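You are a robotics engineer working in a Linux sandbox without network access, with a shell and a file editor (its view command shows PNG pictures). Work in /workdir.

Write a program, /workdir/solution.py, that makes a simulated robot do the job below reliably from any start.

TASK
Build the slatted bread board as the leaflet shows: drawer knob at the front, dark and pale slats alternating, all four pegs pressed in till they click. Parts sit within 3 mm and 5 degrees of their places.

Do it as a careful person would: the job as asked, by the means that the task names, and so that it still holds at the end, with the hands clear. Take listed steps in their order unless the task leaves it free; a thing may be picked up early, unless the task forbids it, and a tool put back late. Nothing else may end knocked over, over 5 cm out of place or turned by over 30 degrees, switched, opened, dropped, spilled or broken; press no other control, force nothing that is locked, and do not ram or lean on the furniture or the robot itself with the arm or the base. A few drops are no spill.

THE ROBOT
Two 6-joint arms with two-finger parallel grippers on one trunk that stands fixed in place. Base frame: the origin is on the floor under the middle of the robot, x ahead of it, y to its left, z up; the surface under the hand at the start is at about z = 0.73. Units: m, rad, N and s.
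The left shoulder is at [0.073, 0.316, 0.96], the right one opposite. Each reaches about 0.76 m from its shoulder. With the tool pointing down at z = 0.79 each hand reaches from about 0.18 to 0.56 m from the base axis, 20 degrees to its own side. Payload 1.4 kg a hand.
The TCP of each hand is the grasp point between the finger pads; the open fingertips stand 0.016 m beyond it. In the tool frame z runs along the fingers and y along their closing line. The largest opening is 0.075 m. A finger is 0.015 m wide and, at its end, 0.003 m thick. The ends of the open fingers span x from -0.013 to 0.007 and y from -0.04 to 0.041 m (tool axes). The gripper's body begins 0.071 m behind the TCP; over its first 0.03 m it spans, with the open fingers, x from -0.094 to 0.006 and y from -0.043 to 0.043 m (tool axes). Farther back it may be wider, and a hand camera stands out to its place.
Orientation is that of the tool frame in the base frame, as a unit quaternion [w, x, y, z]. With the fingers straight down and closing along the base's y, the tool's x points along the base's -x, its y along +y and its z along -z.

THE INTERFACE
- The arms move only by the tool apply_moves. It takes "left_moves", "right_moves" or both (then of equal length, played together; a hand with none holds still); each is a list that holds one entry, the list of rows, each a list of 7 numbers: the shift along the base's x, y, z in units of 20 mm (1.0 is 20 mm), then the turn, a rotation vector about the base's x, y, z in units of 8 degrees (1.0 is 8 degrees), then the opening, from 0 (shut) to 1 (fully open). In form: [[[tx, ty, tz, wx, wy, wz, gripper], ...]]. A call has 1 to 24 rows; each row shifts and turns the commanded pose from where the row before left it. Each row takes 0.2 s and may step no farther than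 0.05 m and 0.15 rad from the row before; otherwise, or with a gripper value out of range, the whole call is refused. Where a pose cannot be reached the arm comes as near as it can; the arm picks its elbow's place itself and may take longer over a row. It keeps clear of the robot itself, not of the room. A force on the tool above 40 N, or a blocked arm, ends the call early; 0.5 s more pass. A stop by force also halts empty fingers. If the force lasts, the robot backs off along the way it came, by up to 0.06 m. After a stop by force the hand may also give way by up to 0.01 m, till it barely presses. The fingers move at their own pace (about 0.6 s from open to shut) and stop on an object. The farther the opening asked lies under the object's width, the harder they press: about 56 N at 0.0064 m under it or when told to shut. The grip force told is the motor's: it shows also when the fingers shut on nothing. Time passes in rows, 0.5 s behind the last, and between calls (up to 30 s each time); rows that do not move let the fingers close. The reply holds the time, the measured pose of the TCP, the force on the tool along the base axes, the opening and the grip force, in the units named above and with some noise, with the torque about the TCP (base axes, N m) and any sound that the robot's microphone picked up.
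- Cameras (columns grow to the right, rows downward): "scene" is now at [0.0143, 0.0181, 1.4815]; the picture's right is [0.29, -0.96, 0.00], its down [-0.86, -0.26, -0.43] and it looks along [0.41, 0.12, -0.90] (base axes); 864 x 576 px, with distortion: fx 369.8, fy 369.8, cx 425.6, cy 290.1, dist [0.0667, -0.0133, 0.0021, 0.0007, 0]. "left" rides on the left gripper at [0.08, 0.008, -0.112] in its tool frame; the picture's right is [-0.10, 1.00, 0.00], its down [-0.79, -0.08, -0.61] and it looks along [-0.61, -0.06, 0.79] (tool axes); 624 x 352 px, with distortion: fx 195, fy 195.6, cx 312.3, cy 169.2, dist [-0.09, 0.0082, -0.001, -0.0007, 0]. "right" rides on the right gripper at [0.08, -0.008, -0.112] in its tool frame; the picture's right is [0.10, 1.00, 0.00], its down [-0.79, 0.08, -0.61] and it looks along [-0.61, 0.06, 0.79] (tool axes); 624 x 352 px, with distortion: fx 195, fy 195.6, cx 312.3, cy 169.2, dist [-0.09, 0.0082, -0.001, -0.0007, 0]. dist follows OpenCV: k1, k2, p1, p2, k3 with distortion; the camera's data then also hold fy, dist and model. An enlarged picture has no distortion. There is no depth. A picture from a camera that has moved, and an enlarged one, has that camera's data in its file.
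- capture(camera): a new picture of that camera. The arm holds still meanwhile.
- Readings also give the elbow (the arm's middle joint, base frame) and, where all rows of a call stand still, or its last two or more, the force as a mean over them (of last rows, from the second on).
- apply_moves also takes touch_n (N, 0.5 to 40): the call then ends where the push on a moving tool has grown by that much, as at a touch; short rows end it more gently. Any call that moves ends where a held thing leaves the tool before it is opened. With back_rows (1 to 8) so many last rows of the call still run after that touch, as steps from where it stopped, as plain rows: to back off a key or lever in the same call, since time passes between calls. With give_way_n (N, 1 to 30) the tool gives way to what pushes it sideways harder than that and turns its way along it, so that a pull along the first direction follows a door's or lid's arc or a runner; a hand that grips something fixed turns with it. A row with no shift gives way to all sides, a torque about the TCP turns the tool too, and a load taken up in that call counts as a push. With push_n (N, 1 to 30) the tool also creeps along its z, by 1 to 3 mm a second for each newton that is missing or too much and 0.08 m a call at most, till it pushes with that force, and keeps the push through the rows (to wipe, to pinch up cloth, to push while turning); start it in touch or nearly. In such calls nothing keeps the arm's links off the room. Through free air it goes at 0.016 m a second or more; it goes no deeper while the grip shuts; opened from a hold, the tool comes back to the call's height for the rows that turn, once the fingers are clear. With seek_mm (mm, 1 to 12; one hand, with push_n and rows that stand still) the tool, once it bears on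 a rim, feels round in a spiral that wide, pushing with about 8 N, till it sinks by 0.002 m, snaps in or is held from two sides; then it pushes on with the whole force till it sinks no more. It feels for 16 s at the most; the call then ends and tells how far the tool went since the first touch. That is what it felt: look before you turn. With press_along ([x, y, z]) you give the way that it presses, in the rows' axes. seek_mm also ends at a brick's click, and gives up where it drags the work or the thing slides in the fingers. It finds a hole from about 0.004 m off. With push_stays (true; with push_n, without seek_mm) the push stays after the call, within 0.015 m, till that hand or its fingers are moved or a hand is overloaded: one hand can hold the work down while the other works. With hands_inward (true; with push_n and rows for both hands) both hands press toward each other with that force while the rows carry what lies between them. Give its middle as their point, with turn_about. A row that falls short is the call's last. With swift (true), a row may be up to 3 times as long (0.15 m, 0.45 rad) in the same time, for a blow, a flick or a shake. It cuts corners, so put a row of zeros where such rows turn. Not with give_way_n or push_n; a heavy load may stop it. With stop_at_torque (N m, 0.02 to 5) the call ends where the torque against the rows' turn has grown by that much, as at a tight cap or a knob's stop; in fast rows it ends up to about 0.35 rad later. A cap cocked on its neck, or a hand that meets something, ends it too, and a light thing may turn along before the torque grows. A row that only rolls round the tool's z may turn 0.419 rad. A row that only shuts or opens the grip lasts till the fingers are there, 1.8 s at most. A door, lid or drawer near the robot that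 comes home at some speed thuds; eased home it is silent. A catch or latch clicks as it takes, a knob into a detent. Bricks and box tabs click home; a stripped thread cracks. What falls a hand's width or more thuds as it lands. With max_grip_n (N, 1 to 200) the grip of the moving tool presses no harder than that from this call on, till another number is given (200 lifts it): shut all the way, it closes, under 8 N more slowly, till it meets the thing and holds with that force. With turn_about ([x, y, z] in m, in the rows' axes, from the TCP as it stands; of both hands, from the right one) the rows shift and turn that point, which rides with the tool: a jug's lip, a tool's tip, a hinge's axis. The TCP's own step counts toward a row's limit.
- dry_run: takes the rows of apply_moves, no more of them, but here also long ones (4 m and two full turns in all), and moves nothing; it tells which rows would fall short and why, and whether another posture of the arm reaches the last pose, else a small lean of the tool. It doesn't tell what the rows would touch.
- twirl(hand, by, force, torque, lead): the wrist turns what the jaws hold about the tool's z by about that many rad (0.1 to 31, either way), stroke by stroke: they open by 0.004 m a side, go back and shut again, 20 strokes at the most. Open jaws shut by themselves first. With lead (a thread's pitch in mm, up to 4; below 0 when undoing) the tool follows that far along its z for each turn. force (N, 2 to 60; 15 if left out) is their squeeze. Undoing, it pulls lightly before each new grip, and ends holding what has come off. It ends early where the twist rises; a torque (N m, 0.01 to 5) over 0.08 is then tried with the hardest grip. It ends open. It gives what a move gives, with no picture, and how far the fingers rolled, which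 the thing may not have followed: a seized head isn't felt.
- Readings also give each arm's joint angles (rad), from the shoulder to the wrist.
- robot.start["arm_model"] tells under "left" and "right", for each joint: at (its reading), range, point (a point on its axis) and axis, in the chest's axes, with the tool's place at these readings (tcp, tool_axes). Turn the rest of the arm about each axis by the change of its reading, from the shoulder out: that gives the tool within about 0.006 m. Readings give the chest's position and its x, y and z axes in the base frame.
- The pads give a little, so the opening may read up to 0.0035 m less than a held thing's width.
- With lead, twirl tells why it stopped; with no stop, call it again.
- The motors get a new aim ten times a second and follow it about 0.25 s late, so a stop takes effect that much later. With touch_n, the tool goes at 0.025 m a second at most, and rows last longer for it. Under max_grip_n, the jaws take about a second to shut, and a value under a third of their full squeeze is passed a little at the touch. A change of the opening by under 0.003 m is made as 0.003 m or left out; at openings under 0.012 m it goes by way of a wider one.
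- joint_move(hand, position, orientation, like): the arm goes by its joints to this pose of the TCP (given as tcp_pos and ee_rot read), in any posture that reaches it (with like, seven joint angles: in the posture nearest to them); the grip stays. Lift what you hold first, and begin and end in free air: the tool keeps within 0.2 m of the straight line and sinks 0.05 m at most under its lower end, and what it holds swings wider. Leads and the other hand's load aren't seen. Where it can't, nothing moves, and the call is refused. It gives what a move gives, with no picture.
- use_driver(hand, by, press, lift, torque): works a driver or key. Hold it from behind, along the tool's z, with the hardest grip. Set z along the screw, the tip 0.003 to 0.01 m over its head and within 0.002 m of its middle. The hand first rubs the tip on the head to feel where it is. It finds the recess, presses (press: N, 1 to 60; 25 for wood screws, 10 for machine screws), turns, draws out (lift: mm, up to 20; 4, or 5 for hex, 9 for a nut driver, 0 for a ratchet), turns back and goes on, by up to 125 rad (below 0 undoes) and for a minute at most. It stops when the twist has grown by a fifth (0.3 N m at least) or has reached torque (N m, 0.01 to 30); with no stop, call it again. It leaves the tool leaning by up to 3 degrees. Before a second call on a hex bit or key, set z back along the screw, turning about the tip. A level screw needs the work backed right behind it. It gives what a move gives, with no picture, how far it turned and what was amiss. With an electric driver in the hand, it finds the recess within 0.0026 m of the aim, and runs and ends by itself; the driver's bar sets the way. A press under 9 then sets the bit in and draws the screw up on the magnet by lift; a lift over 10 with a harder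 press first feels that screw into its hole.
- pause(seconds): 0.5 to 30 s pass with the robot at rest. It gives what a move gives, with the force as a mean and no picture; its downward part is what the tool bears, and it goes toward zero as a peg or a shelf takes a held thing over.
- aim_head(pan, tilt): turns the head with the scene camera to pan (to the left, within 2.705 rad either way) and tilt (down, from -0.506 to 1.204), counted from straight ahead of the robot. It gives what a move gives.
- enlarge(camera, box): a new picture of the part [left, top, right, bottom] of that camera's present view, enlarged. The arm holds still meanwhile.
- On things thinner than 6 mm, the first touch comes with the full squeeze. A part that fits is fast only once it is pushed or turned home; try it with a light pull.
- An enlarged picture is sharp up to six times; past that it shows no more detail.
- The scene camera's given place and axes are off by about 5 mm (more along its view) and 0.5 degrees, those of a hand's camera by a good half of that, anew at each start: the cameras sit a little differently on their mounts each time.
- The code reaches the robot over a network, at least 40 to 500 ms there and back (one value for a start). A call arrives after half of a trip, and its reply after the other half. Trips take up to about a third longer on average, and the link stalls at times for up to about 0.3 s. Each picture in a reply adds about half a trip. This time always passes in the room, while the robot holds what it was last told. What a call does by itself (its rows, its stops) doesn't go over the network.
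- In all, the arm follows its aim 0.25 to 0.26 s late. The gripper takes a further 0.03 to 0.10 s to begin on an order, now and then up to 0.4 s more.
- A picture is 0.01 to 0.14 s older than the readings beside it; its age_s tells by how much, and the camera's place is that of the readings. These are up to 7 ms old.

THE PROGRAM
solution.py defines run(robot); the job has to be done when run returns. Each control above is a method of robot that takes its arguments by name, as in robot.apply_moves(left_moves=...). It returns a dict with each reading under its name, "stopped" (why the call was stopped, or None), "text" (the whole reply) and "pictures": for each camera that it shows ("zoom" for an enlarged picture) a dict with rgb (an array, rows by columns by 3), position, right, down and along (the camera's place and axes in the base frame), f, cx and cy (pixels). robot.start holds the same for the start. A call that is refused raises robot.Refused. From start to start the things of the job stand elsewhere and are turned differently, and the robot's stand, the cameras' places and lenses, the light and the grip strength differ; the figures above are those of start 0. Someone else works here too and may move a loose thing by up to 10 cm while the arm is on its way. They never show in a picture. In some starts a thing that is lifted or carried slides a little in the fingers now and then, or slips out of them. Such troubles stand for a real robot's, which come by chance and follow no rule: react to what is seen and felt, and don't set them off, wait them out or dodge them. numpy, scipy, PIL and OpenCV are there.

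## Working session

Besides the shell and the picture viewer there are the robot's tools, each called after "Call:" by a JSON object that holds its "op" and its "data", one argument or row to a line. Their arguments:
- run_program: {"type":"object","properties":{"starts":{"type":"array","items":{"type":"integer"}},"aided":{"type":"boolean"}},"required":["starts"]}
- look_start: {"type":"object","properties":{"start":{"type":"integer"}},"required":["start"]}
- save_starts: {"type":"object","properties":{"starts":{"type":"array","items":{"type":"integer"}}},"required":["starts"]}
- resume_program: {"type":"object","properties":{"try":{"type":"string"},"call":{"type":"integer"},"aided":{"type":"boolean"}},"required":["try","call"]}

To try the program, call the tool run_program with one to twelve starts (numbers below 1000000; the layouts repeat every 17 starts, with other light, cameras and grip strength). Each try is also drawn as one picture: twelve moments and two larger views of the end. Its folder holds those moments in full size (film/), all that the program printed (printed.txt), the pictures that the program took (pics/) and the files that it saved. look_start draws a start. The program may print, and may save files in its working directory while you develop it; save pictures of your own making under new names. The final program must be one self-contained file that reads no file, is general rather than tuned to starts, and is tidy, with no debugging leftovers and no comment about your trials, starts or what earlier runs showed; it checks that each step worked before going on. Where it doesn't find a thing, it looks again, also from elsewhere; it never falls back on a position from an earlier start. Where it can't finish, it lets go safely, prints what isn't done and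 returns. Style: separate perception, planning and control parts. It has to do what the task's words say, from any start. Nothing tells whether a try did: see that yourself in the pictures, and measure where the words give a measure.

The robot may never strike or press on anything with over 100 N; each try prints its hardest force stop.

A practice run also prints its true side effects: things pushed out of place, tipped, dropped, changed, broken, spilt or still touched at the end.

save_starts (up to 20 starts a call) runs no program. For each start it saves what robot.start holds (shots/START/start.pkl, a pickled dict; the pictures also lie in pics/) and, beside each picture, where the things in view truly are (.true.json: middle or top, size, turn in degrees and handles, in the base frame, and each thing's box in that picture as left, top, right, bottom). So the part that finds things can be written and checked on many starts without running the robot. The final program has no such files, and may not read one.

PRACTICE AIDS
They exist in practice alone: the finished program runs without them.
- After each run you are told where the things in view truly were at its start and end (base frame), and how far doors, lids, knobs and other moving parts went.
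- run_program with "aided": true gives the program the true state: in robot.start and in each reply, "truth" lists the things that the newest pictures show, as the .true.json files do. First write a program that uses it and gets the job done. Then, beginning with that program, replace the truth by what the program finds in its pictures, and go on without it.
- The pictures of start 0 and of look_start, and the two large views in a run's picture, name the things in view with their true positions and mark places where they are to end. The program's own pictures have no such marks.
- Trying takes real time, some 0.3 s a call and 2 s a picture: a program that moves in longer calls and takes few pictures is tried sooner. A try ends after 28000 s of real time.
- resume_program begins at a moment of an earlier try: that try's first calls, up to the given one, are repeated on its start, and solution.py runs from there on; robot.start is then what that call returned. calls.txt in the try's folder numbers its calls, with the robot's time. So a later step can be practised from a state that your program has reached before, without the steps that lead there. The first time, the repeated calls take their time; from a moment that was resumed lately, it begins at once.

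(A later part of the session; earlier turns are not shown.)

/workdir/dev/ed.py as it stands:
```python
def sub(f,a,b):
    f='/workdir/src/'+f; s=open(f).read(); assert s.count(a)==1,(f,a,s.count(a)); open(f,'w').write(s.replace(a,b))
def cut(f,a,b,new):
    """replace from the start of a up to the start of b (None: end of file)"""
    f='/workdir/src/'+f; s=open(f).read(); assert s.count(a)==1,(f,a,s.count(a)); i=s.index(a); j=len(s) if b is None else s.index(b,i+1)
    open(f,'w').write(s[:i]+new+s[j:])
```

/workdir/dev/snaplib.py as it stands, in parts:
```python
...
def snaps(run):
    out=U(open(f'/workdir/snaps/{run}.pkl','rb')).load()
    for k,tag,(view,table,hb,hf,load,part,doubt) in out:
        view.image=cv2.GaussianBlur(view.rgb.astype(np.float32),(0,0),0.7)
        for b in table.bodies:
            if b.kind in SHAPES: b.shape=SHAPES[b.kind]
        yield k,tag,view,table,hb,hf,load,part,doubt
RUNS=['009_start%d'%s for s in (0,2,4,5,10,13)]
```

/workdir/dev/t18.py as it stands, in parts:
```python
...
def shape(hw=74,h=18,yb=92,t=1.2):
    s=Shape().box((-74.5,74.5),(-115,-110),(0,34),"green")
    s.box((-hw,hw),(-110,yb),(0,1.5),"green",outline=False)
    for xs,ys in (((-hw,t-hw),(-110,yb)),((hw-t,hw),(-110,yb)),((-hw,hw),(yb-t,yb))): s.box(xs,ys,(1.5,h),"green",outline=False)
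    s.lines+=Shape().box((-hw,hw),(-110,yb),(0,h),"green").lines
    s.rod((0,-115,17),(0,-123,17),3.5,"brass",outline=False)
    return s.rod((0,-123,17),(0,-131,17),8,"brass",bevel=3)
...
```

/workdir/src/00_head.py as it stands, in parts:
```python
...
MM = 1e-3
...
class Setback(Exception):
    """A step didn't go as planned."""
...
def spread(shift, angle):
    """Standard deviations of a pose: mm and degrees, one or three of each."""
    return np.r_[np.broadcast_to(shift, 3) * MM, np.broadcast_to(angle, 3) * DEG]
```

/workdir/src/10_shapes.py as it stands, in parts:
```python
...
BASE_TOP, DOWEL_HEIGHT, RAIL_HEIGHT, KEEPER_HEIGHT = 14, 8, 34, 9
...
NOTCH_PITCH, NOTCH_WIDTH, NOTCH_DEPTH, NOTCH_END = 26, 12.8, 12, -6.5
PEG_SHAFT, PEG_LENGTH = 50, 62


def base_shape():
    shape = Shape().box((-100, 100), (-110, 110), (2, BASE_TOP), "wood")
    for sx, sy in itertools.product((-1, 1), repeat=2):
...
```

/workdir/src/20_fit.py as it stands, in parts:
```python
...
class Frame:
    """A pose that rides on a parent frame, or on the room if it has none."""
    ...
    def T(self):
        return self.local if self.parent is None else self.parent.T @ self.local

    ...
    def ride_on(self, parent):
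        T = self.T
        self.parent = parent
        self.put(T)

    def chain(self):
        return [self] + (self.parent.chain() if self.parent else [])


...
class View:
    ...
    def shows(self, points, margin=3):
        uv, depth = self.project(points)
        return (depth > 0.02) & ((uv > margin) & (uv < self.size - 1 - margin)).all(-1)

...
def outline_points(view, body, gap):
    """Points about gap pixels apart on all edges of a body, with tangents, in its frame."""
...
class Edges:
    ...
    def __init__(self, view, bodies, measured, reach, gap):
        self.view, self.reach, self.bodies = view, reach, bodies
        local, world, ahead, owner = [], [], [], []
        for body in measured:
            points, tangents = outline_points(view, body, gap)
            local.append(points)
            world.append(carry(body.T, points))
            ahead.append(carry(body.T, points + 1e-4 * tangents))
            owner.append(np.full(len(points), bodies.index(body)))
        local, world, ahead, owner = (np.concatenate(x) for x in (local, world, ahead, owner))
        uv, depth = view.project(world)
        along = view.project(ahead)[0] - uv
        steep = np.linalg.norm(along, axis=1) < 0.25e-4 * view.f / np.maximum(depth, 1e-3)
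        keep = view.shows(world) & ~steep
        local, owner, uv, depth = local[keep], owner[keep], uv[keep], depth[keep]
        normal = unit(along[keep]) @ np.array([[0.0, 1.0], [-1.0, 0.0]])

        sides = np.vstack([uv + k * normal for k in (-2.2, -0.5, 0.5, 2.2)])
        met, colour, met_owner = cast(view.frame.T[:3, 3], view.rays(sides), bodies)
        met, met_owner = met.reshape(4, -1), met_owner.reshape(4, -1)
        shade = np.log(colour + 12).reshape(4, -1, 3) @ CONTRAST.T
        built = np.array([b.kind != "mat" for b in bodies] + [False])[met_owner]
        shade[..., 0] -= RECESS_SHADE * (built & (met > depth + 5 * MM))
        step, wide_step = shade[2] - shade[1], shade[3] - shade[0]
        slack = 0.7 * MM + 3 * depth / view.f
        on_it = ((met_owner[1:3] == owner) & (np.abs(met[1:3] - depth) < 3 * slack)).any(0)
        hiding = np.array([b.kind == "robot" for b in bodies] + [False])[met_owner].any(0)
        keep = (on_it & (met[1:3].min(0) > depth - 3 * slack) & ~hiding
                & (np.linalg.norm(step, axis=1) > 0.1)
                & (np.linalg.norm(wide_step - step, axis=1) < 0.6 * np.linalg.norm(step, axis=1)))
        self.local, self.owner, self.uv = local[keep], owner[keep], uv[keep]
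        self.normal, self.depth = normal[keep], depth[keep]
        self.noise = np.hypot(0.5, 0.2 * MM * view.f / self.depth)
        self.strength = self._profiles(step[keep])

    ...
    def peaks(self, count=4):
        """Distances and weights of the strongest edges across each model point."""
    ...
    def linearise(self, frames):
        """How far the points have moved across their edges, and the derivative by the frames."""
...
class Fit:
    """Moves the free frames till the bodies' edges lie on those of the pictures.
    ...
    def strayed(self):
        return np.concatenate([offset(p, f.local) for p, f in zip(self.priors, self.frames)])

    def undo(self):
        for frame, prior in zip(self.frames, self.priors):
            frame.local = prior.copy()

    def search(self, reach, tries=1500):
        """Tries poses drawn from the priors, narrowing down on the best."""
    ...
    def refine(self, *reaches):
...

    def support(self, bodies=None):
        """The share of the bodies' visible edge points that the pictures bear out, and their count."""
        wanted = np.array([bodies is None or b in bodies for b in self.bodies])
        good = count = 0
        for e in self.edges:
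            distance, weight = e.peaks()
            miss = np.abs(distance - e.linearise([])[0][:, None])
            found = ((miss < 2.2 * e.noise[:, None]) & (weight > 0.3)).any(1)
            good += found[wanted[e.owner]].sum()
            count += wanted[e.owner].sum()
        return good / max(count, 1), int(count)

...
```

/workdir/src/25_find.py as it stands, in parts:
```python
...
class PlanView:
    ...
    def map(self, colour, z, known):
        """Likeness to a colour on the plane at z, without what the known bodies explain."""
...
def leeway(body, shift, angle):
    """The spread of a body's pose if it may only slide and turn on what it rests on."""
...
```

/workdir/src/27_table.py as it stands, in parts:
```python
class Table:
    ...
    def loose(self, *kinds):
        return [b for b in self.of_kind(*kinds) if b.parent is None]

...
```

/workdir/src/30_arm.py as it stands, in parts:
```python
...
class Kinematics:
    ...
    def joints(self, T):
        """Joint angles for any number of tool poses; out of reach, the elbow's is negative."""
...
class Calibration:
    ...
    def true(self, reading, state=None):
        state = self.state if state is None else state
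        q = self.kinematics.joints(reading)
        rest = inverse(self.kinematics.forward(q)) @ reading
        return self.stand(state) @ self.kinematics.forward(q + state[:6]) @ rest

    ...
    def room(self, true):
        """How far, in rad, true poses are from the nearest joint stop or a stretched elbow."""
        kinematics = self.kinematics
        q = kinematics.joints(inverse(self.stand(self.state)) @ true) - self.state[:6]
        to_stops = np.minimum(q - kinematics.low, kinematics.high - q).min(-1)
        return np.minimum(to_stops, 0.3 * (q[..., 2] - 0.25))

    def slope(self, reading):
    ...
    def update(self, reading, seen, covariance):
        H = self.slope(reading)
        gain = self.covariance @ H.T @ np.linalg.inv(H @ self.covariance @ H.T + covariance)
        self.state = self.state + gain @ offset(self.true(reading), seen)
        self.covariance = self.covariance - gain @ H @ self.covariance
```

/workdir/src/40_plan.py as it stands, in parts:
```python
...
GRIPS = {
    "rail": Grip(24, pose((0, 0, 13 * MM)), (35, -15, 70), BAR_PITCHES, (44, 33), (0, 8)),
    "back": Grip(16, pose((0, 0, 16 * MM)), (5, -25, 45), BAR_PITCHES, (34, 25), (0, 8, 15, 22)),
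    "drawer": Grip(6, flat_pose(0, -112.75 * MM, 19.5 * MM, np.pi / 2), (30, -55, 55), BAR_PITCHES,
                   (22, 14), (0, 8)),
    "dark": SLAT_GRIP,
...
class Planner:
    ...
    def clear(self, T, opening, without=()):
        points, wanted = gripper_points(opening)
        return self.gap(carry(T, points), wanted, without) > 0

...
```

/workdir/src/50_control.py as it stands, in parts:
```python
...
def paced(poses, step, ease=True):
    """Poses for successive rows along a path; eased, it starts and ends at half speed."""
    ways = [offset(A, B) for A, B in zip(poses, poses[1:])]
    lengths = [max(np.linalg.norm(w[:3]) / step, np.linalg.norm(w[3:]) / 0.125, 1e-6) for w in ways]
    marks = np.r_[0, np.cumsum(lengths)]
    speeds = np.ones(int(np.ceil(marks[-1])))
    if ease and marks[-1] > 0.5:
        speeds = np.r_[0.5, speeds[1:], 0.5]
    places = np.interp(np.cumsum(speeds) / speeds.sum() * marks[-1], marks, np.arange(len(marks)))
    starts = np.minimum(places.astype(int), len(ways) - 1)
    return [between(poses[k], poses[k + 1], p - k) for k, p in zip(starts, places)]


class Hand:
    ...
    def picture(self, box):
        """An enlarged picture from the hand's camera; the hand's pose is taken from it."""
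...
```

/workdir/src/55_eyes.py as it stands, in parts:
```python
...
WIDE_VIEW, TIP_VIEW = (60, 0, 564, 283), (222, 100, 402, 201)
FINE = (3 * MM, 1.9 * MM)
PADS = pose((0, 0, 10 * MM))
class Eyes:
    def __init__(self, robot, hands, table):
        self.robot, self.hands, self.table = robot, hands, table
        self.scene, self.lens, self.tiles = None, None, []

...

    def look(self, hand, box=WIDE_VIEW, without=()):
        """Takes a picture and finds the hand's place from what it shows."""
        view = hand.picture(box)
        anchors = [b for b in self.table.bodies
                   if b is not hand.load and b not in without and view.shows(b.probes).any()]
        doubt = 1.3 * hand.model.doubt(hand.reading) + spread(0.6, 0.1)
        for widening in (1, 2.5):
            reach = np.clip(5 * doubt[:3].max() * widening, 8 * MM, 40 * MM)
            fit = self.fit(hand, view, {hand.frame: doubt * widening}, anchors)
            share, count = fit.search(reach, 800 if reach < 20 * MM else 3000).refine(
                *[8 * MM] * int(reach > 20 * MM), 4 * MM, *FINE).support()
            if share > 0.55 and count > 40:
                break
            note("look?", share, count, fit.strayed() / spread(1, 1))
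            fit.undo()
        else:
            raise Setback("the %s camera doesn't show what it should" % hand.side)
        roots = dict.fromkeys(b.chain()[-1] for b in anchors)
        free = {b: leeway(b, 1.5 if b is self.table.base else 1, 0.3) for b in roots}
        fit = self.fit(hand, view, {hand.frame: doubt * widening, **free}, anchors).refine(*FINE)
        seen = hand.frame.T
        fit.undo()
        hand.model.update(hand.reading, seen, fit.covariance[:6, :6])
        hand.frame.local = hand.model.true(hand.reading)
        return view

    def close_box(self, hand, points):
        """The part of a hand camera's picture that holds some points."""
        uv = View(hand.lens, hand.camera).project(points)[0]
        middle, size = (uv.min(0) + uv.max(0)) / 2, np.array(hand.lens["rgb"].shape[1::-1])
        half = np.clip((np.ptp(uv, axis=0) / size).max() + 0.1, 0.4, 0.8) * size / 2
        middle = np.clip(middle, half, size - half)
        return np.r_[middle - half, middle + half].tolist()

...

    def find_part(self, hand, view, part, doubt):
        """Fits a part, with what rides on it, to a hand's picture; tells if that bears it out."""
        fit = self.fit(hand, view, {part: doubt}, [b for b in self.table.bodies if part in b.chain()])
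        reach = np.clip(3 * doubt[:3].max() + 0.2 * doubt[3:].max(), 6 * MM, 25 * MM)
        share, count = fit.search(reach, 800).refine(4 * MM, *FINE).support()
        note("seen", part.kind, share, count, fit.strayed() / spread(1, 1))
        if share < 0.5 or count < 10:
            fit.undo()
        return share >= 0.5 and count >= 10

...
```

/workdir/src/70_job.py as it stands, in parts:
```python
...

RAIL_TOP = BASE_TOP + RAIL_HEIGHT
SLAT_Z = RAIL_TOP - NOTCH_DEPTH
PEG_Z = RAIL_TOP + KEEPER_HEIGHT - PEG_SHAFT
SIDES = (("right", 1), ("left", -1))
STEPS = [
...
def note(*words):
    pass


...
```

View /workdir/tmp/a.png

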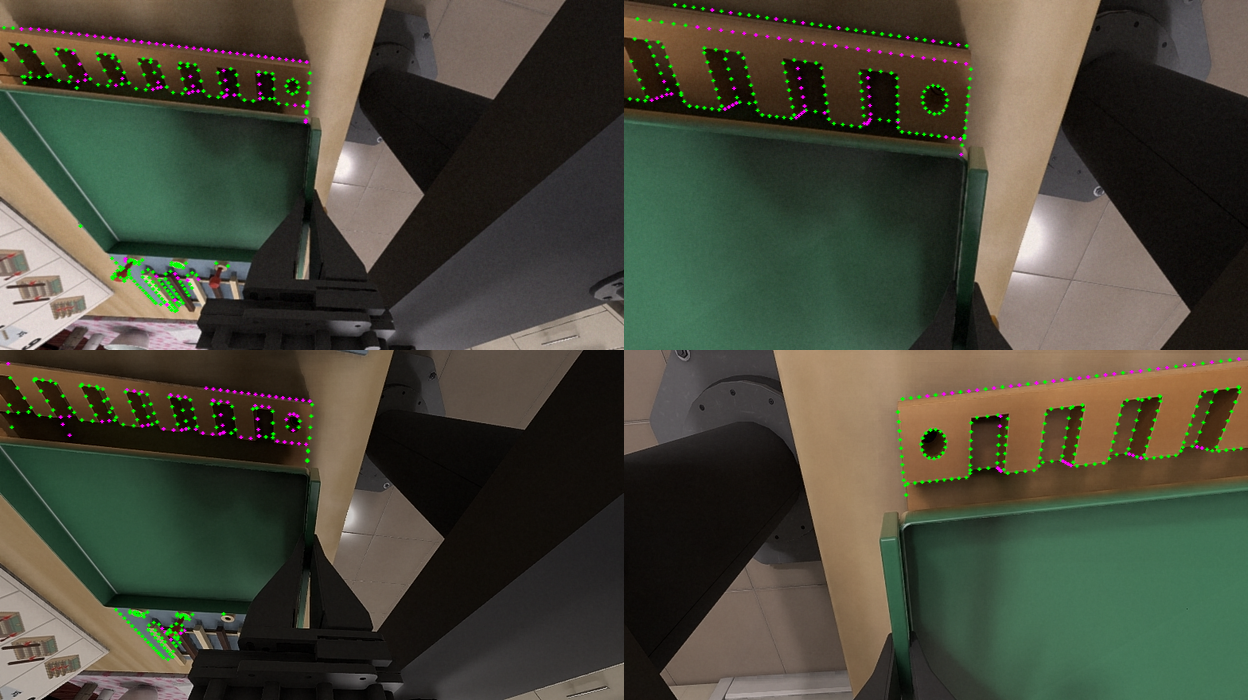

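```bash
cd /workdir/dev; python3 - <<'E'
from ed import *
# ---- fit: tangents and end support
sub('20_fit.py','''        local, world, ahead, owner = [], [], [], []
        for body in measured:
            points, tangents = outline_points(view, body, gap)
            local.append(points)
''','''        local, heading, world, ahead, owner = [], [], [], [], []
        for body in measured:
            points, tangents = outline_points(view, body, gap)
            local.append(points)
            heading.append(tangents)
''')
sub('20_fit.py','''        local, world, ahead, owner = (np.concatenate(x) for x in (local, world, ahead, owner))
''','''        local, heading, world, ahead, owner = map(np.concatenate, (local, heading, world, ahead, owner))
''')
sub('20_fit.py','''        local, owner, uv, depth = local[keep], owner[keep], uv[keep], depth[keep]
''','''        local, heading, owner, uv, depth = (x[keep] for x in (local, heading, owner, uv, depth))
''')
sub('20_fit.py','''        self.local, self.owner, self.uv = local[keep], owner[keep], uv[keep]
        self.normal, self.depth = normal[keep], depth[keep]
''','''        self.local, self.heading, self.owner = local[keep], heading[keep], owner[keep]
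        self.uv, self.normal, self.depth = uv[keep], normal[keep], depth[keep]
''')
cut('20_fit.py','''    def support(self, bodies=None):''',None,'''    def support(self, chosen=lambda edges: edges.owner >= 0):
        """The share of the visible edge points that the pictures bear out, and their count."""
        good = count = 0
        for e in self.edges:
            distance, weight = e.peaks()
            miss = np.abs(distance - e.linearise([])[0][:, None])
            found = ((miss < 2.2 * e.noise[:, None]) & (weight > 0.3)).any(1)[chosen(e)]
            good, count = good + found.sum(), count + len(found)
        return good / max(count, 1), count

    def quality(self, part):
        """The support for one part; a bar's ends have to be right as well as its sides."""
        share, count = self.support()
        if part.kind not in ("base", "peg"):
            axis = 0 if part.kind == "drawer" else 1
            end = part.shape.bounds[1][axis] - 20 * MM
            ends, seen = self.support(
                lambda e: (np.abs(e.local[:, axis]) > end) & (np.abs(e.heading[:, axis]) < 0.7))
            share = min(share, ends + 0.15) if seen > 2 else share
        return share if count >= 10 else 0.0


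''')
# ---- arm: folded arm
sub('30_arm.py','''        """How far, in rad, true poses are from the nearest joint stop or a stretched elbow."""''',
'''        """How far, in rad, true poses are from a joint stop, or a stretched or folded arm."""''')
sub('30_arm.py','''        return np.minimum(to_stops, 0.3 * (q[..., 2] - 0.25))
''','''        to_stretched, to_folded = 0.3 * (q[..., 2] - 0.3), 2.74 - q[..., 2] - 0.25 * np.maximum(q[..., 3], 0)
        return np.minimum(to_stops, np.minimum(to_stretched, to_folded))
''')
# ---- control: finer turns when slow
sub('50_control.py','''    lengths = [max(np.linalg.norm(w[:3]) / step, np.linalg.norm(w[3:]) / 0.125, 1e-6) for w in ways]
''','''    angle = min(step / 0.08, 0.125)
    lengths = [max(np.linalg.norm(w[:3]) / step, np.linalg.norm(w[3:]) / angle, 1e-6) for w in ways]
''')
# ---- eyes
cut('55_eyes.py','''    def look(self, hand''','''    def close_box''','''    def look(self, hand, box=WIDE_VIEW, without=(), bent=False):
        """Takes a picture and finds the hand's place from what it shows.

        An arm that bears on something is bent: the picture then tells nothing about its joints.
        """
        view = hand.picture(box)
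        anchors = [b for b in self.table.bodies
                   if b is not hand.load and b not in without and view.shows(b.probes).any()]
        doubt = 1.3 * hand.model.doubt(hand.reading) + (spread(2, 0.8) if bent else spread(0.6, 0.1))
        for widening in (1, 2.5):
            reach = np.clip(5 * doubt[:3].max() * widening, 8 * MM, 40 * MM)
            fit = self.fit(hand, view, {hand.frame: doubt * widening}, anchors)
            share, count = fit.search(reach, 1200 if reach < 20 * MM else 3000).refine(
                *[8 * MM] * int(reach > 20 * MM), 4 * MM, *FINE).support()
            if share > 0.55 and count > 15:
                break
            note("look?", share, count, fit.strayed() / spread(1, 1))
            fit.undo()
            if count <= 15 and hand.calibrated:
                return view
        else:
            raise Setback("the %s camera doesn't show what it should" % hand.side)
        roots = dict.fromkeys(b.chain()[-1] for b in anchors)
        free = {b: leeway(b, 1.5 if b is self.table.base else 1, 0.3) for b in roots}
        fit = self.fit(hand, view, {hand.frame: doubt * widening, **free}, anchors).refine(*FINE)
        seen = hand.frame.T
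        fit.undo()
        if not bent:
            hand.model.update(hand.reading, seen, fit.covariance[:6, :6])
        hand.frame.local = seen if bent else hand.model.true(hand.reading)
        return view

''')
cut('55_eyes.py','''    def find_part(self, hand''',None,'''    def find_part(self, hand, view, part, doubt, others=()):
        """Fits a part, with what rides on it, to a hand's picture; tells if that bears it out."""
        fit = Fit([view, *others], self.table.bodies + hand.bodies, {part: doubt},
                  [b for b in self.table.bodies if part in b.chain()])
        reach = np.clip(3 * doubt[:3].max() + 0.2 * doubt[3:].max(), 6 * MM, 25 * MM)
        quality = fit.search(reach, 800).refine(4 * MM, *FINE).quality(part)
        note("seen", part.kind, quality, fit.support(), fit.strayed() / spread(1, 1))
        if quality < 0.47:
            fit.undo()
        return quality >= 0.47

    def mind_neighbours(self, hand, view):
        """Makes sure that the loose things near a hand are where they are thought to be."""
        for body in self.table.loose(*GRIPS):
            distance = np.linalg.norm((body.probes - hand.frame.T[:3, 3])[:, :2], axis=1).min()
            if distance < 0.16 and body not in self.doubted and view.shows(body.probes).any():
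                fit = self.fit(hand, view, {body: leeway(body, 1.5, 0.7)}, [body])
                share, count = fit.refine(4 * MM, *FINE).support()
                fit.undo()
                if share < 0.3 and count >= 12:
                    self.doubted.append(body)
                    raise Setback("a %s has been moved" % body.kind)

    def find_load(self, hand, view, doubt):
        """Measures how a part lies in the hand, in which it may have slid; tells if it could."""
        part, hold = hand.load, Frame(PADS, hand.frame)
        part.ride_on(hold)
        best, least = PADS, 0.4
        for widened in (doubt, spread((8, 0.6, 4), (1, 7, 1))):
            fit = self.fit(hand, view, {hold: widened}, [part])
            reach = np.clip(2.5 * widened[0] + 0.2 * widened[4], 5 * MM, 30 * MM)
            quality = fit.search(reach, 1200).refine(4 * MM, *FINE).quality(part)
            note("held", quality, fit.support(), fit.strayed() / spread(1, 1))
            if quality > least:
                best = hold.local
            fit.undo()
            if quality > 0.62:
                break
            least = max(quality + 0.15, 0.55)
        hold.local = best
        part.ride_on(hand.frame)
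        return best is not PADS

    def find_depth(self, peg, views, others=()):
        """Finds how deep a peg stands in its hole; gives the share of its edges that is borne out."""
        trials = []
        for z in np.arange(PEG_Z, RAIL_TOP + 6, 3) * MM:
            peg.local[2, 3] = z
            fit = Fit(views, self.table.bodies + list(others), {peg: spread((0.7, 0.7, 1.2), 0.01)}, [peg])
            share, count = fit.refine(*FINE).support()
            trials.append((share * count / (count + 3), peg.local))
            fit.undo()
        share, best = max(trials, key=lambda trial: trial[0])
        peg.local[2, 3] = best[2, 3]
        note("depth", share, best[:3, 3] / MM)
        return share


''')
sub('55_eyes.py','''        self.scene, self.lens, self.tiles = None, None, []''','''        self.scene, self.lens, self.tiles, self.doubted = None, None, [], []''')
sub('10_shapes.py','''PEG_SHAFT, PEG_LENGTH = 50, 62
''','''PEG_SHAFT, PEG_LENGTH = 50, 62
RAIL_TOP = BASE_TOP + RAIL_HEIGHT
SLAT_Z, KEEPER_TOP = RAIL_TOP - NOTCH_DEPTH, RAIL_TOP + KEEPER_HEIGHT
PEG_Z = KEEPER_TOP - PEG_SHAFT
''')
sub('70_job.py','''RAIL_TOP = BASE_TOP + RAIL_HEIGHT
SLAT_Z = RAIL_TOP - NOTCH_DEPTH
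PEG_Z = RAIL_TOP + KEEPER_HEIGHT - PEG_SHAFT
''','')
E
cat > t31.py <<'E'
from snaplib import *
import collections,lib
res=collections.defaultdict(list); log=[]
lib.note=lambda *w: log.append(w)
class H: pass
for run in RUNS:
    for k,tag,view,tb,hb,hf,load,part,doubt in snaps(run):
        h=H(); h.bodies=hb; h.frame=hf; h.load=load; ey=Eyes(None,[h],tb); log.clear()
        if tag=='load':
            ey.find_load(h,view,doubt); res['held',load.kind].append(log[0][1])
            if len(log)>1: print(run,k,load.kind,[(round(w[1],2),np.round(w[2],2),w[3].round(1)) for w in log])
        elif part.kind=='peg' and part.parent is not None:
            ey.find_depth(part,[view],hb); print(run,k,log)
        else:
            ey.find_part(h,view,part,doubt); res['seen',part.kind].append(log[0][2])
            if log[0][2]<0.52: print(run,k,log)
for k,v in res.items(): print(k,len(v),np.percentile(v,[0,5,25,50]))
E
time python3 t31.py
```

```text
009_start0 54 [('seen', 'rail', np.float64(0.05970149253731343), (np.float64(0.05970149253731343), 134), array([ 4.82,  1.13,  0.  ,  0.  ,  0.  , -2.48]))]
009_start2 17 [('seen', 'rail', np.float64(0.07432432432432433), (np.float64(0.07432432432432433), 148), array([-1.38, -1.28, -0.  , -0.  , -0.  ,  2.  ]))]
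009_start2 77 rail [(np.float64(0.46), array([  0.46, 111.  ]), array([ 1. , -0. , -0.4, -0. ,  0.2,  0. ])), (np.float64(0.92), array([ 0.92, 98.  ]), array([ 0.3, -0. ,  0.2,  0.1,  4.8,  0.2]))]
009_start2 112 back [(np.float64(0.61), array([ 0.61, 49.  ]), array([ 0.4,  0.4, -0.2,  0.1,  0.5,  0.1])), (np.float64(0.94), array([ 0.94, 51.  ]), array([ 4.4,  0.7, -3. , -0.2,  4.4,  1. ]))]
009_start2 114 back [(np.float64(0.59), array([ 0.59, 71.  ]), array([-0.2, -0.2,  0. , -0.2,  0.3, -0.2])), (np.float64(0.67), array([ 0.67, 75.  ]), array([ 3.8,  0.5, -3.8, -0.4,  3.7,  0.6]))]
009_start2 125 back [(np.float64(0.4), array([ 0.47, 66.  ]), array([-0. , -0.1,  0.4, -0.1, -0.4,  0.1])), (np.float64(0.9), array([ 0.9, 59. ]), array([ 1.5, -0.1,  1.4, -1.5, -0.9,  0.9]))]
009_start2 261 dark [(np.float64(0.4), array([ 0.81, 21.  ]), array([ 0.3,  0. ,  0. ,  0. , -0. ,  0. ])), (np.float64(0.95), array([ 0.95, 21.  ]), array([ 3.2, -0. , -0.2, -0. , -0.5,  0.1]))]
009_start2 426 [('depth', np.float64(0.7307692307692307), array([87.86, 98.24, 30.77]))]
009_start2 446 [('depth', np.float64(0.8214285714285714), array([-87.32,  97.88,  29.89]))]
009_start2 460 [('seen', 'peg', np.float64(0.4375), (np.float64(0.4375), 16), array([3.79, 0.53, 0.  , 0.  , 0.  , 0.  ]))]
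009_start4 19 [('seen', 'rail', np.float64(0.4833333333333333), (np.float64(0.5114503816793893), 131), array([-0.11, -0.61,  0.  , -0.  ,  0.  , -0.27]))]
009_start4 83 [('seen', 'back', np.float64(0.4), (np.float64(0.4), 60), array([-0.04,  0.1 ,  0.  , -0.  , -0.  , -0.17]))]
009_start4 93 back [(np.float64(0.56), array([ 0.56, 43.  ]), array([-0.4, -0. , -0.1, -0. ,  0.1,  0. ])), (np.float64(0.6), array([ 0.6, 45. ]), array([-0.6,  0.2,  0.8,  0.1,  3.2,  0.1]))]
009_start4 164 dark [(np.float64(0.4), array([ 0.67, 30.  ]), array([ 0. , -0. ,  0.1,  0. , -0.1, -0. ])), (np.float64(0.82), array([ 0.83, 30.  ]), array([ 2.6, -0.1,  0.8,  0.2, -2.5, -0.3]))]
009_start4 209 [('seen', 'pale', np.float64(0.4833333333333333), (np.float64(0.9090909090909091), 55), array([ 0.3 ,  0.21,  0.  , -0.  , -0.  ,  0.21]))]
009_start4 376 [('depth', np.float64(0.8518518518518519), array([88.41, 97.42, 29.22]))]
009_start5 42 rail [(np.float64(0.57), array([  0.74, 127.  ]), array([ 0.1, -0. , -0.2,  0. ,  0.1,  0. ])), (np.float64(0.63), array([  0.76, 128.  ]), array([ 0.6, -0.2, -1.1,  0.2,  0.6, -0.2]))]
009_start5 101 back [(np.float64(0.5), array([ 0.55, 47.  ]), array([ 0.1,  0.1, -0.1,  0.1, -0.1,  0.1])), (np.float64(0.55), array([ 0.61, 46.  ]), array([ 1.3,  0.3, -1.8,  0. ,  0.4,  0.4]))]
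009_start5 104 back [(np.float64(0.59), array([ 0.59, 68.  ]), array([ 0.6,  0.4, -0.7,  0.1,  0.4,  0.3])), (np.float64(0.73), array([ 0.73, 73.  ]), array([ 5.2,  0.3, -2.9,  1. ,  5.3,  0.7]))]
009_start5 144 drawer [(np.float64(0.54), array([ 0.55, 77.  ]), array([ 0.7, -0.3,  0.1,  0.2,  0.2,  0. ])), (np.float64(0.73), array([ 0.73, 81.  ]), array([ 7.2, -0.4,  0.5,  0.5,  2.5, -0.3]))]
009_start5 230 dark [(np.float64(0.48), array([ 0.86, 29.  ]), array([-0. , -0.1, -0. , -0. ,  0. , -0. ])), (np.float64(0.82), array([ 0.86, 29.  ]), array([ 2.9, -0.1, -0.4, -0. ,  0.8, -0. ]))]
009_start5 249 dark [(np.float64(0.48), array([ 0.87, 30.  ]), array([-0. , -0.1, -0. , -0. ,  0. , -0. ])), (np.float64(0.82), array([ 0.91, 32.  ]), array([ 3.9, -0.1, -0.2, -0. ,  1.2,  0. ]))]
009_start5 252 dark [(np.float64(0.4), array([ 0.92, 38.  ]), array([-0.2,  0. , -0. ,  0. ,  0. ,  0. ])), (np.float64(1.0), array([ 1., 38.]), array([3.1, 0. , 0.2, 0. , 0.9, 0.1]))]
009_start10 106 back [(np.float64(0.55), array([ 0.59, 64.  ]), array([-0. , -0.1, -0.2, -0.1,  0.1, -0.1])), (np.float64(0.79), array([ 0.79, 72.  ]), array([ 2.9,  0.6, -5.7,  1.1,  2. , -0.2]))]
009_start10 215 dark [(np.float64(0.4), array([ 0.78, 27.  ]), array([ 0.2,  0. , -0. , -0. ,  0.1, -0. ])), (np.float64(0.86), array([ 0.86, 28.  ]), array([ 2.9,  0.1, -0. , -0. ,  1.6,  0. ]))]
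009_start10 246 dark [(np.float64(0.6), array([ 0.6, 25. ]), array([ 0.3,  0.2,  0.2,  0. , -0.2,  0.1])), (np.float64(0.52), array([ 0.69, 29.  ]), array([ 3.3,  0.2, -0.5,  0.1, -2.4,  0.6]))]
009_start10 248 dark [(np.float64(0.56), array([ 0.56, 16.  ]), array([-0. , -0. , -0.1, -0. ,  0.1, -0. ])), (np.float64(0.8), array([ 0.8, 25. ]), array([ 3.1,  0.2,  1.2,  0.1, -0.1,  0.4]))]
009_start10 259 dark [(np.float64(0.4), array([ 0.42, 26.  ]), array([-0. ,  0.1,  0.1,  0. ,  0.1,  0.1])), (np.float64(0.68), array([ 0.68, 22.  ]), array([1.6, 0.3, 2.1, 0.2, 7.9, 0.5]))]
('seen', 'rail') 36 [0.06 0.38 0.73 0.81]
('held', 'rail') 43 [0.46 0.64 0.73 0.81]
('seen', 'base') 118 [0.54 0.64 0.79 0.87]
('seen', 'back') 10 [0.4  0.47 0.7  0.74]
('held', 'back') 13 [0.4  0.46 0.56 0.61]
('seen', 'drawer') 16 [0.55 0.59 0.73 0.85]
('held', 'drawer') 18 [0.54 0.65 0.75 0.85]
('seen', 'dark') 32 [0.64 0.65 0.7  0.81]
('held', 'dark') 54 [0.4  0.4  0.71 0.9 ]
('seen', 'pale') 14 [0.48 0.72 0.92 0.93]
('held', 'pale') 24 [0.68 0.89 0.94 0.96]
('seen', 'keeper') 12 [0.66 0.67 0.72 0.83]
('held', 'keeper') 16 [0.7  0.7  0.78 0.85]
('seen', 'peg') 11 [0.44 0.56 0.87 0.95]
('held', 'peg') 13 [0.73 0.74 0.83 0.88]
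real	0m36.564s
user	0m35.149s
sys	0m1.148s
```

```bash
cd /workdir && wc -l src/*.py && cat src/00_head.py src/10_shapes.py
```

```text
   105 src/00_head.py
   172 src/10_shapes.py
   343 src/20_fit.py
   298 src/25_find.py
    69 src/27_table.py
   107 src/30_arm.py
   283 src/40_plan.py
   131 src/50_control.py
   219 src/55_eyes.py
   309 src/60_skills.py
   150 src/70_job.py
  2186 total
"""Builds the slatted bread board with two arms.

Perception fits edge models of the kit to enlarged pictures, planning picks
reachable and collision-free grasps, control moves the soft arms in closed
loop, and the job at the end ties them together step by step.
"""
import itertools
from collections import namedtuple

import cv2
import numpy as np
from scipy.ndimage import gaussian_filter1d
from scipy.spatial import ConvexHull

MM = 1e-3
DEG = np.pi / 180
TABLE_Z = 0.73
UP = np.array([0.0, 0.0, 1.0])


class Setback(Exception):
    """A step didn't go as planned."""


# ---------------------------------------------------------------------------
# Geometry
# ---------------------------------------------------------------------------

def rotation(vector):
    return cv2.Rodrigues(np.array(vector, float))[0]


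def rotvec(R):
    return cv2.Rodrigues(np.ascontiguousarray(R[:3, :3]))[0].ravel()


def unit(v):
    v = np.asarray(v, float)
    return v / np.maximum(np.linalg.norm(v, axis=-1, keepdims=True), 1e-12)


def pose(position=(0, 0, 0), R=None):
    T = np.eye(4)
    T[:3, 3] = position
    if R is not None:
        T[:3, :3] = R[:3, :3]
    return T


def flat_pose(x, y, z, yaw=0.0):
    return pose((x, y, z), rotation((0, 0, yaw)))


def turn(x=0.0, y=0.0, z=0.0):
    return pose(R=rotation((x, y, z)))


def inverse(T):
    return pose(-T[:3, :3].T @ T[:3, 3], T[:3, :3].T)


def carry(T, points):
    return np.asarray(points, float) @ T[:3, :3].T + T[:3, 3]


def nudge(six):
    return pose(six[:3], rotation(six[3:]))


def offset(A, B):
    """Shift and turn that lead from pose A to pose B, in A's axes."""
    D = inverse(A) @ B
    return np.r_[D[:3, 3], rotvec(D)]


def shifted(T, shift):
    return pose(shift) @ T


def yaw_of(T):
    return np.arctan2(T[1, 0] - T[0, 1], T[0, 0] + T[1, 1])


def angle_between(a, b):
    return np.arccos(np.clip(unit(a) @ unit(b), -1, 1))


def aligning(a, b):
    """The smallest rotation that takes direction a to direction b."""
    axis = np.cross(a, b)
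    if np.linalg.norm(axis) < 1e-9:
        axis = np.cross(a, (0.6, 0.8, 0.1))
    return rotation(unit(axis) * angle_between(a, b))


def from_quaternion(q):
    w, v = q[0], np.array(q[1:], float)
    return rotation(unit(v) * 2 * np.arctan2(np.linalg.norm(v), w))


def spread(shift, angle):
    """Standard deviations of a pose: mm and degrees, one or three of each."""
    return np.r_[np.broadcast_to(shift, 3) * MM, np.broadcast_to(angle, 3) * DEG]


# ---------------------------------------------------------------------------
# Shapes of the kit and of the gripper (mm; z up from the underside)
# ---------------------------------------------------------------------------

COLOURS = {
    "table": (185, 160, 115), "wood": (180, 122, 70), "mat": (108, 130, 158),
    "green": (66, 122, 85), "dark": (78, 52, 46), "pale": (218, 202, 165),
    "red": (172, 42, 38), "hole": (45, 28, 18), "brass": (160, 120, 35),
    "robot": (48, 48, 52), "paper": (215, 213, 210),
}


class Shape:
    """A union of convex solids, with the lines and circles that outline it."""

    def __init__(self):
        self.solids, self.pieces, self.lines, self.rings, self.tubes = [], [], [], [], []
        self.corners, self.blocks = np.zeros((0, 3)), np.zeros((0, 2, 3))

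    def hull(self, points, colour):
        points = np.array(points, float) * MM
        planes = np.unique(ConvexHull(points).equations.round(7), axis=0)
        self.solids.append((planes, np.array(COLOURS[colour], float),
                            points.min(0), points.max(0)))
        self.pieces.append(points)
        self.corners = np.vstack([self.corners, points])
        self.bounds = self.corners.min(0), self.corners.max(0)
        self.blocks = np.vstack([self.blocks, [[points.min(0), points.max(0)]]])
        return self

    def skin(self, step):
        """Points about step apart all over the surface."""
        points = []
        for piece in self.pieces:
            for a, b, c in piece[ConvexHull(piece).simplices]:
                n = int(np.linalg.norm([b - a, c - a, c - b], axis=1).max() / step * 1.5) + 1
                i, j = np.nonzero(np.add.outer(np.arange(n + 1), np.arange(n + 1)) <= n)
                points.append(a + np.outer(i, b - a) / n + np.outer(j, c - a) / n)
        points = np.vstack(points)
        first = np.unique(np.rint(points / step), axis=0, return_index=True)[1]
        return np.vstack([points[first]] + [p for p in self.pieces if len(p) <= 8])

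    def box(self, xs, ys, zs, colour, outline=True):
        corners = np.array(list(itertools.product(xs, ys, zs)), float)
        if outline:
            self.lines += [(a * MM, b * MM) for a, b in itertools.combinations(corners, 2)
                           if (a != b).sum() == 1]
        return self.hull(corners, colour)

    def rod(self, foot, top, radius, colour, bevel=0.0, outline=True):
        foot, top = np.array(foot, float), np.array(top, float)
        axis = unit(top - foot)
        across = aligning(UP, axis)[:, :2]
        angles = np.arange(16) * np.pi / 8
        circle = np.c_[np.cos(angles), np.sin(angles)] @ across.T * 1.01
        levels = [(foot, radius), (top - axis * bevel, radius), (top, radius - bevel)]
        if outline:
            self.rings += [(c * MM, across, r * MM) for c, r in levels[:2]]
            self.tubes.append((foot * MM, (top - axis * bevel) * MM, radius * MM))
        return self.hull(np.vstack([c + circle * r for c, r in levels]), colour)

    def hole(self, x, y, z, radius):
        self.rings.append((np.array([x, y, z]) * MM, np.eye(3)[:, :2], radius * MM))
        return self.rod((x, y, z - 1), (x, y, z + 0.02), radius, "hole", outline=False)


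BASE_TOP, DOWEL_HEIGHT, RAIL_HEIGHT, KEEPER_HEIGHT = 14, 8, 34, 9
MAT_HEIGHT, HOLDER_HEIGHT = 8, 30
RAIL_X, HOLE_Y, BACK_Y = 88, 98, 102
NOTCH_PITCH, NOTCH_WIDTH, NOTCH_DEPTH, NOTCH_END = 26, 12.8, 12, -6.5
PEG_SHAFT, PEG_LENGTH = 50, 62
RAIL_TOP = BASE_TOP + RAIL_HEIGHT
SLAT_Z, KEEPER_TOP = RAIL_TOP - NOTCH_DEPTH, RAIL_TOP + KEEPER_HEIGHT
PEG_Z = KEEPER_TOP - PEG_SHAFT


def base_shape():
    shape = Shape().box((-100, 100), (-110, 110), (2, BASE_TOP), "wood")
    for sx, sy in itertools.product((-1, 1), repeat=2):
        shape.hole(sx * RAIL_X, sy * HOLE_Y, BASE_TOP, 4.5)
    dowels = list(itertools.product((-RAIL_X, RAIL_X), (-65, 65))) + [(-50, BACK_Y), (50, BACK_Y)]
    for x, y in dowels:
        shape.rod((x, y, BASE_TOP), (x, y, BASE_TOP + DOWEL_HEIGHT), 4, "pale", bevel=1)
    return shape


def rail_shape():
    """The notches open toward +x."""
    floor = RAIL_HEIGHT - NOTCH_DEPTH
    shape = Shape().box((-12, 12), (-110, 110), (0, floor), "wood")
    shape.box((-12, NOTCH_END), (-110, 110), (floor, RAIL_HEIGHT), "wood")
    walls = [k * NOTCH_PITCH + s * NOTCH_WIDTH / 2 for k in range(-3, 4) for s in (-1, 1)]
    for ys in np.reshape([-110] + walls + [110], (-1, 2)):
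        shape.box((NOTCH_END, 12), ys, (floor, RAIL_HEIGHT), "wood")
    return shape.hole(0, -HOLE_Y, RAIL_HEIGHT, 4.5).hole(0, HOLE_Y, RAIL_HEIGHT, 4.5)


def drawer_shape():
    """The origin is that of the drawer's place on the base; the knob points to -y."""
    shape = Shape().box((-74.5, 74.5), (-115.5, -110), (0, 34), "green")
    shape.box((-74.4, 74.4), (-110, 93), (0, 1.5), "green", outline=False)
    for xs, ys in (((-74.4, -73), (-110, 93)), ((73, 74.4), (-110, 93)), ((-74.4, 74.4), (91.6, 93))):
        shape.box(xs, ys, (1.5, 17.5), "green", outline=False)
    for x, y, z in ((74.4, 93, 17.5), (73, 91.6, 1.5)):
        path = np.array([(-x, -106, z), (-x, y, z), (x, y, z), (x, -106, z)]) * MM
        shape.lines += list(zip(path, path[1:]))
    shape.rod((0, -115.5, 16), (0, -122, 16), 3, "brass", outline=False)
    return shape.rod((0, -122, 16), (0, -130, 16), 7, "brass", bevel=1.5)


def keeper_shape():
    shape = Shape().box((-12, 12), (-110, 110), (0, KEEPER_HEIGHT), "dark")
    return shape.hole(0, -HOLE_Y, KEEPER_HEIGHT, 4.5).hole(0, HOLE_Y, KEEPER_HEIGHT, 4.5)


def peg_shape():
    """The origin is at the tip."""
    shape = Shape().rod((0, 0, PEG_SHAFT), (0, 0, 0), 4, "red", bevel=1.5)
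    return shape.rod((0, 0, PEG_SHAFT), (0, 0, PEG_LENGTH), 8, "red", bevel=1.5)


def holder_shape(with_peg=False):
    shape = peg_shape() if with_peg else Shape()
    return shape.rod((0, 0, 0), (0, 0, HOLDER_HEIGHT), 10, "pale").hole(0, 0, HOLDER_HEIGHT, 4.5)


def slat_shape(colour):
    return Shape().box((-6, 6), (-94, 94), (0, 12), colour)


SHAPES = {
    "base": base_shape(),
    "rail": rail_shape(),
    "back": Shape().box((-8, 8), (-75.5, 75.5), (0, RAIL_HEIGHT), "wood"),
    "drawer": drawer_shape(),
    "dark": slat_shape("dark"),
    "pale": slat_shape("pale"),
    "keeper": keeper_shape(),
    "peg": peg_shape(),
    "mat": Shape().box((-165, 165), (-160, 160), (0, MAT_HEIGHT), "mat"),
    "holder": holder_shape(),
    "full holder": holder_shape(with_peg=True),
}


def finger_shape(side):
    """A finger in the tool's axes, with its pad on y = 0."""
    def level(z, far, thick):
        return np.array([(x, side * y, z) for x in (far, 6.5) for y in (0, thick)], float)

    levels = [level(15.5, -5.3, 2.5), level(-11.5, -28.7, 7.6), level(-53, -72, 24.5),
              level(-68, -94, 24.5)]
    shape = Shape()
    for lower, upper in zip(levels, levels[1:]):
        shape.hull(np.vstack([lower, upper]), "robot")
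    tip, knee, shin = (points * MM for points in levels[:3])
    shape.lines = [(tip[0], knee[0]), (tip[0], tip[2]), (tip[2], tip[3]), (tip[3], knee[3]),
                   (knee[3], shin[3])]
    return shape


def palm_shape():
    shape = Shape().box((-94, 8), (-45, 45), (-75, -60), "robot", outline=False)
    shape.box((-80, -8), (-55, 55), (-103, -70), "robot", outline=False)
    return shape.rod((-44, 0, -100), (-44, 0, -250), 34, "robot", outline=False)


FINGERS = {side: finger_shape(side) for side in (-1, 1)}
PALM = palm_shape()
CAMERA_ARM = Shape().box((0, 106), (-22, 22), (-135, -98), "robot")
```

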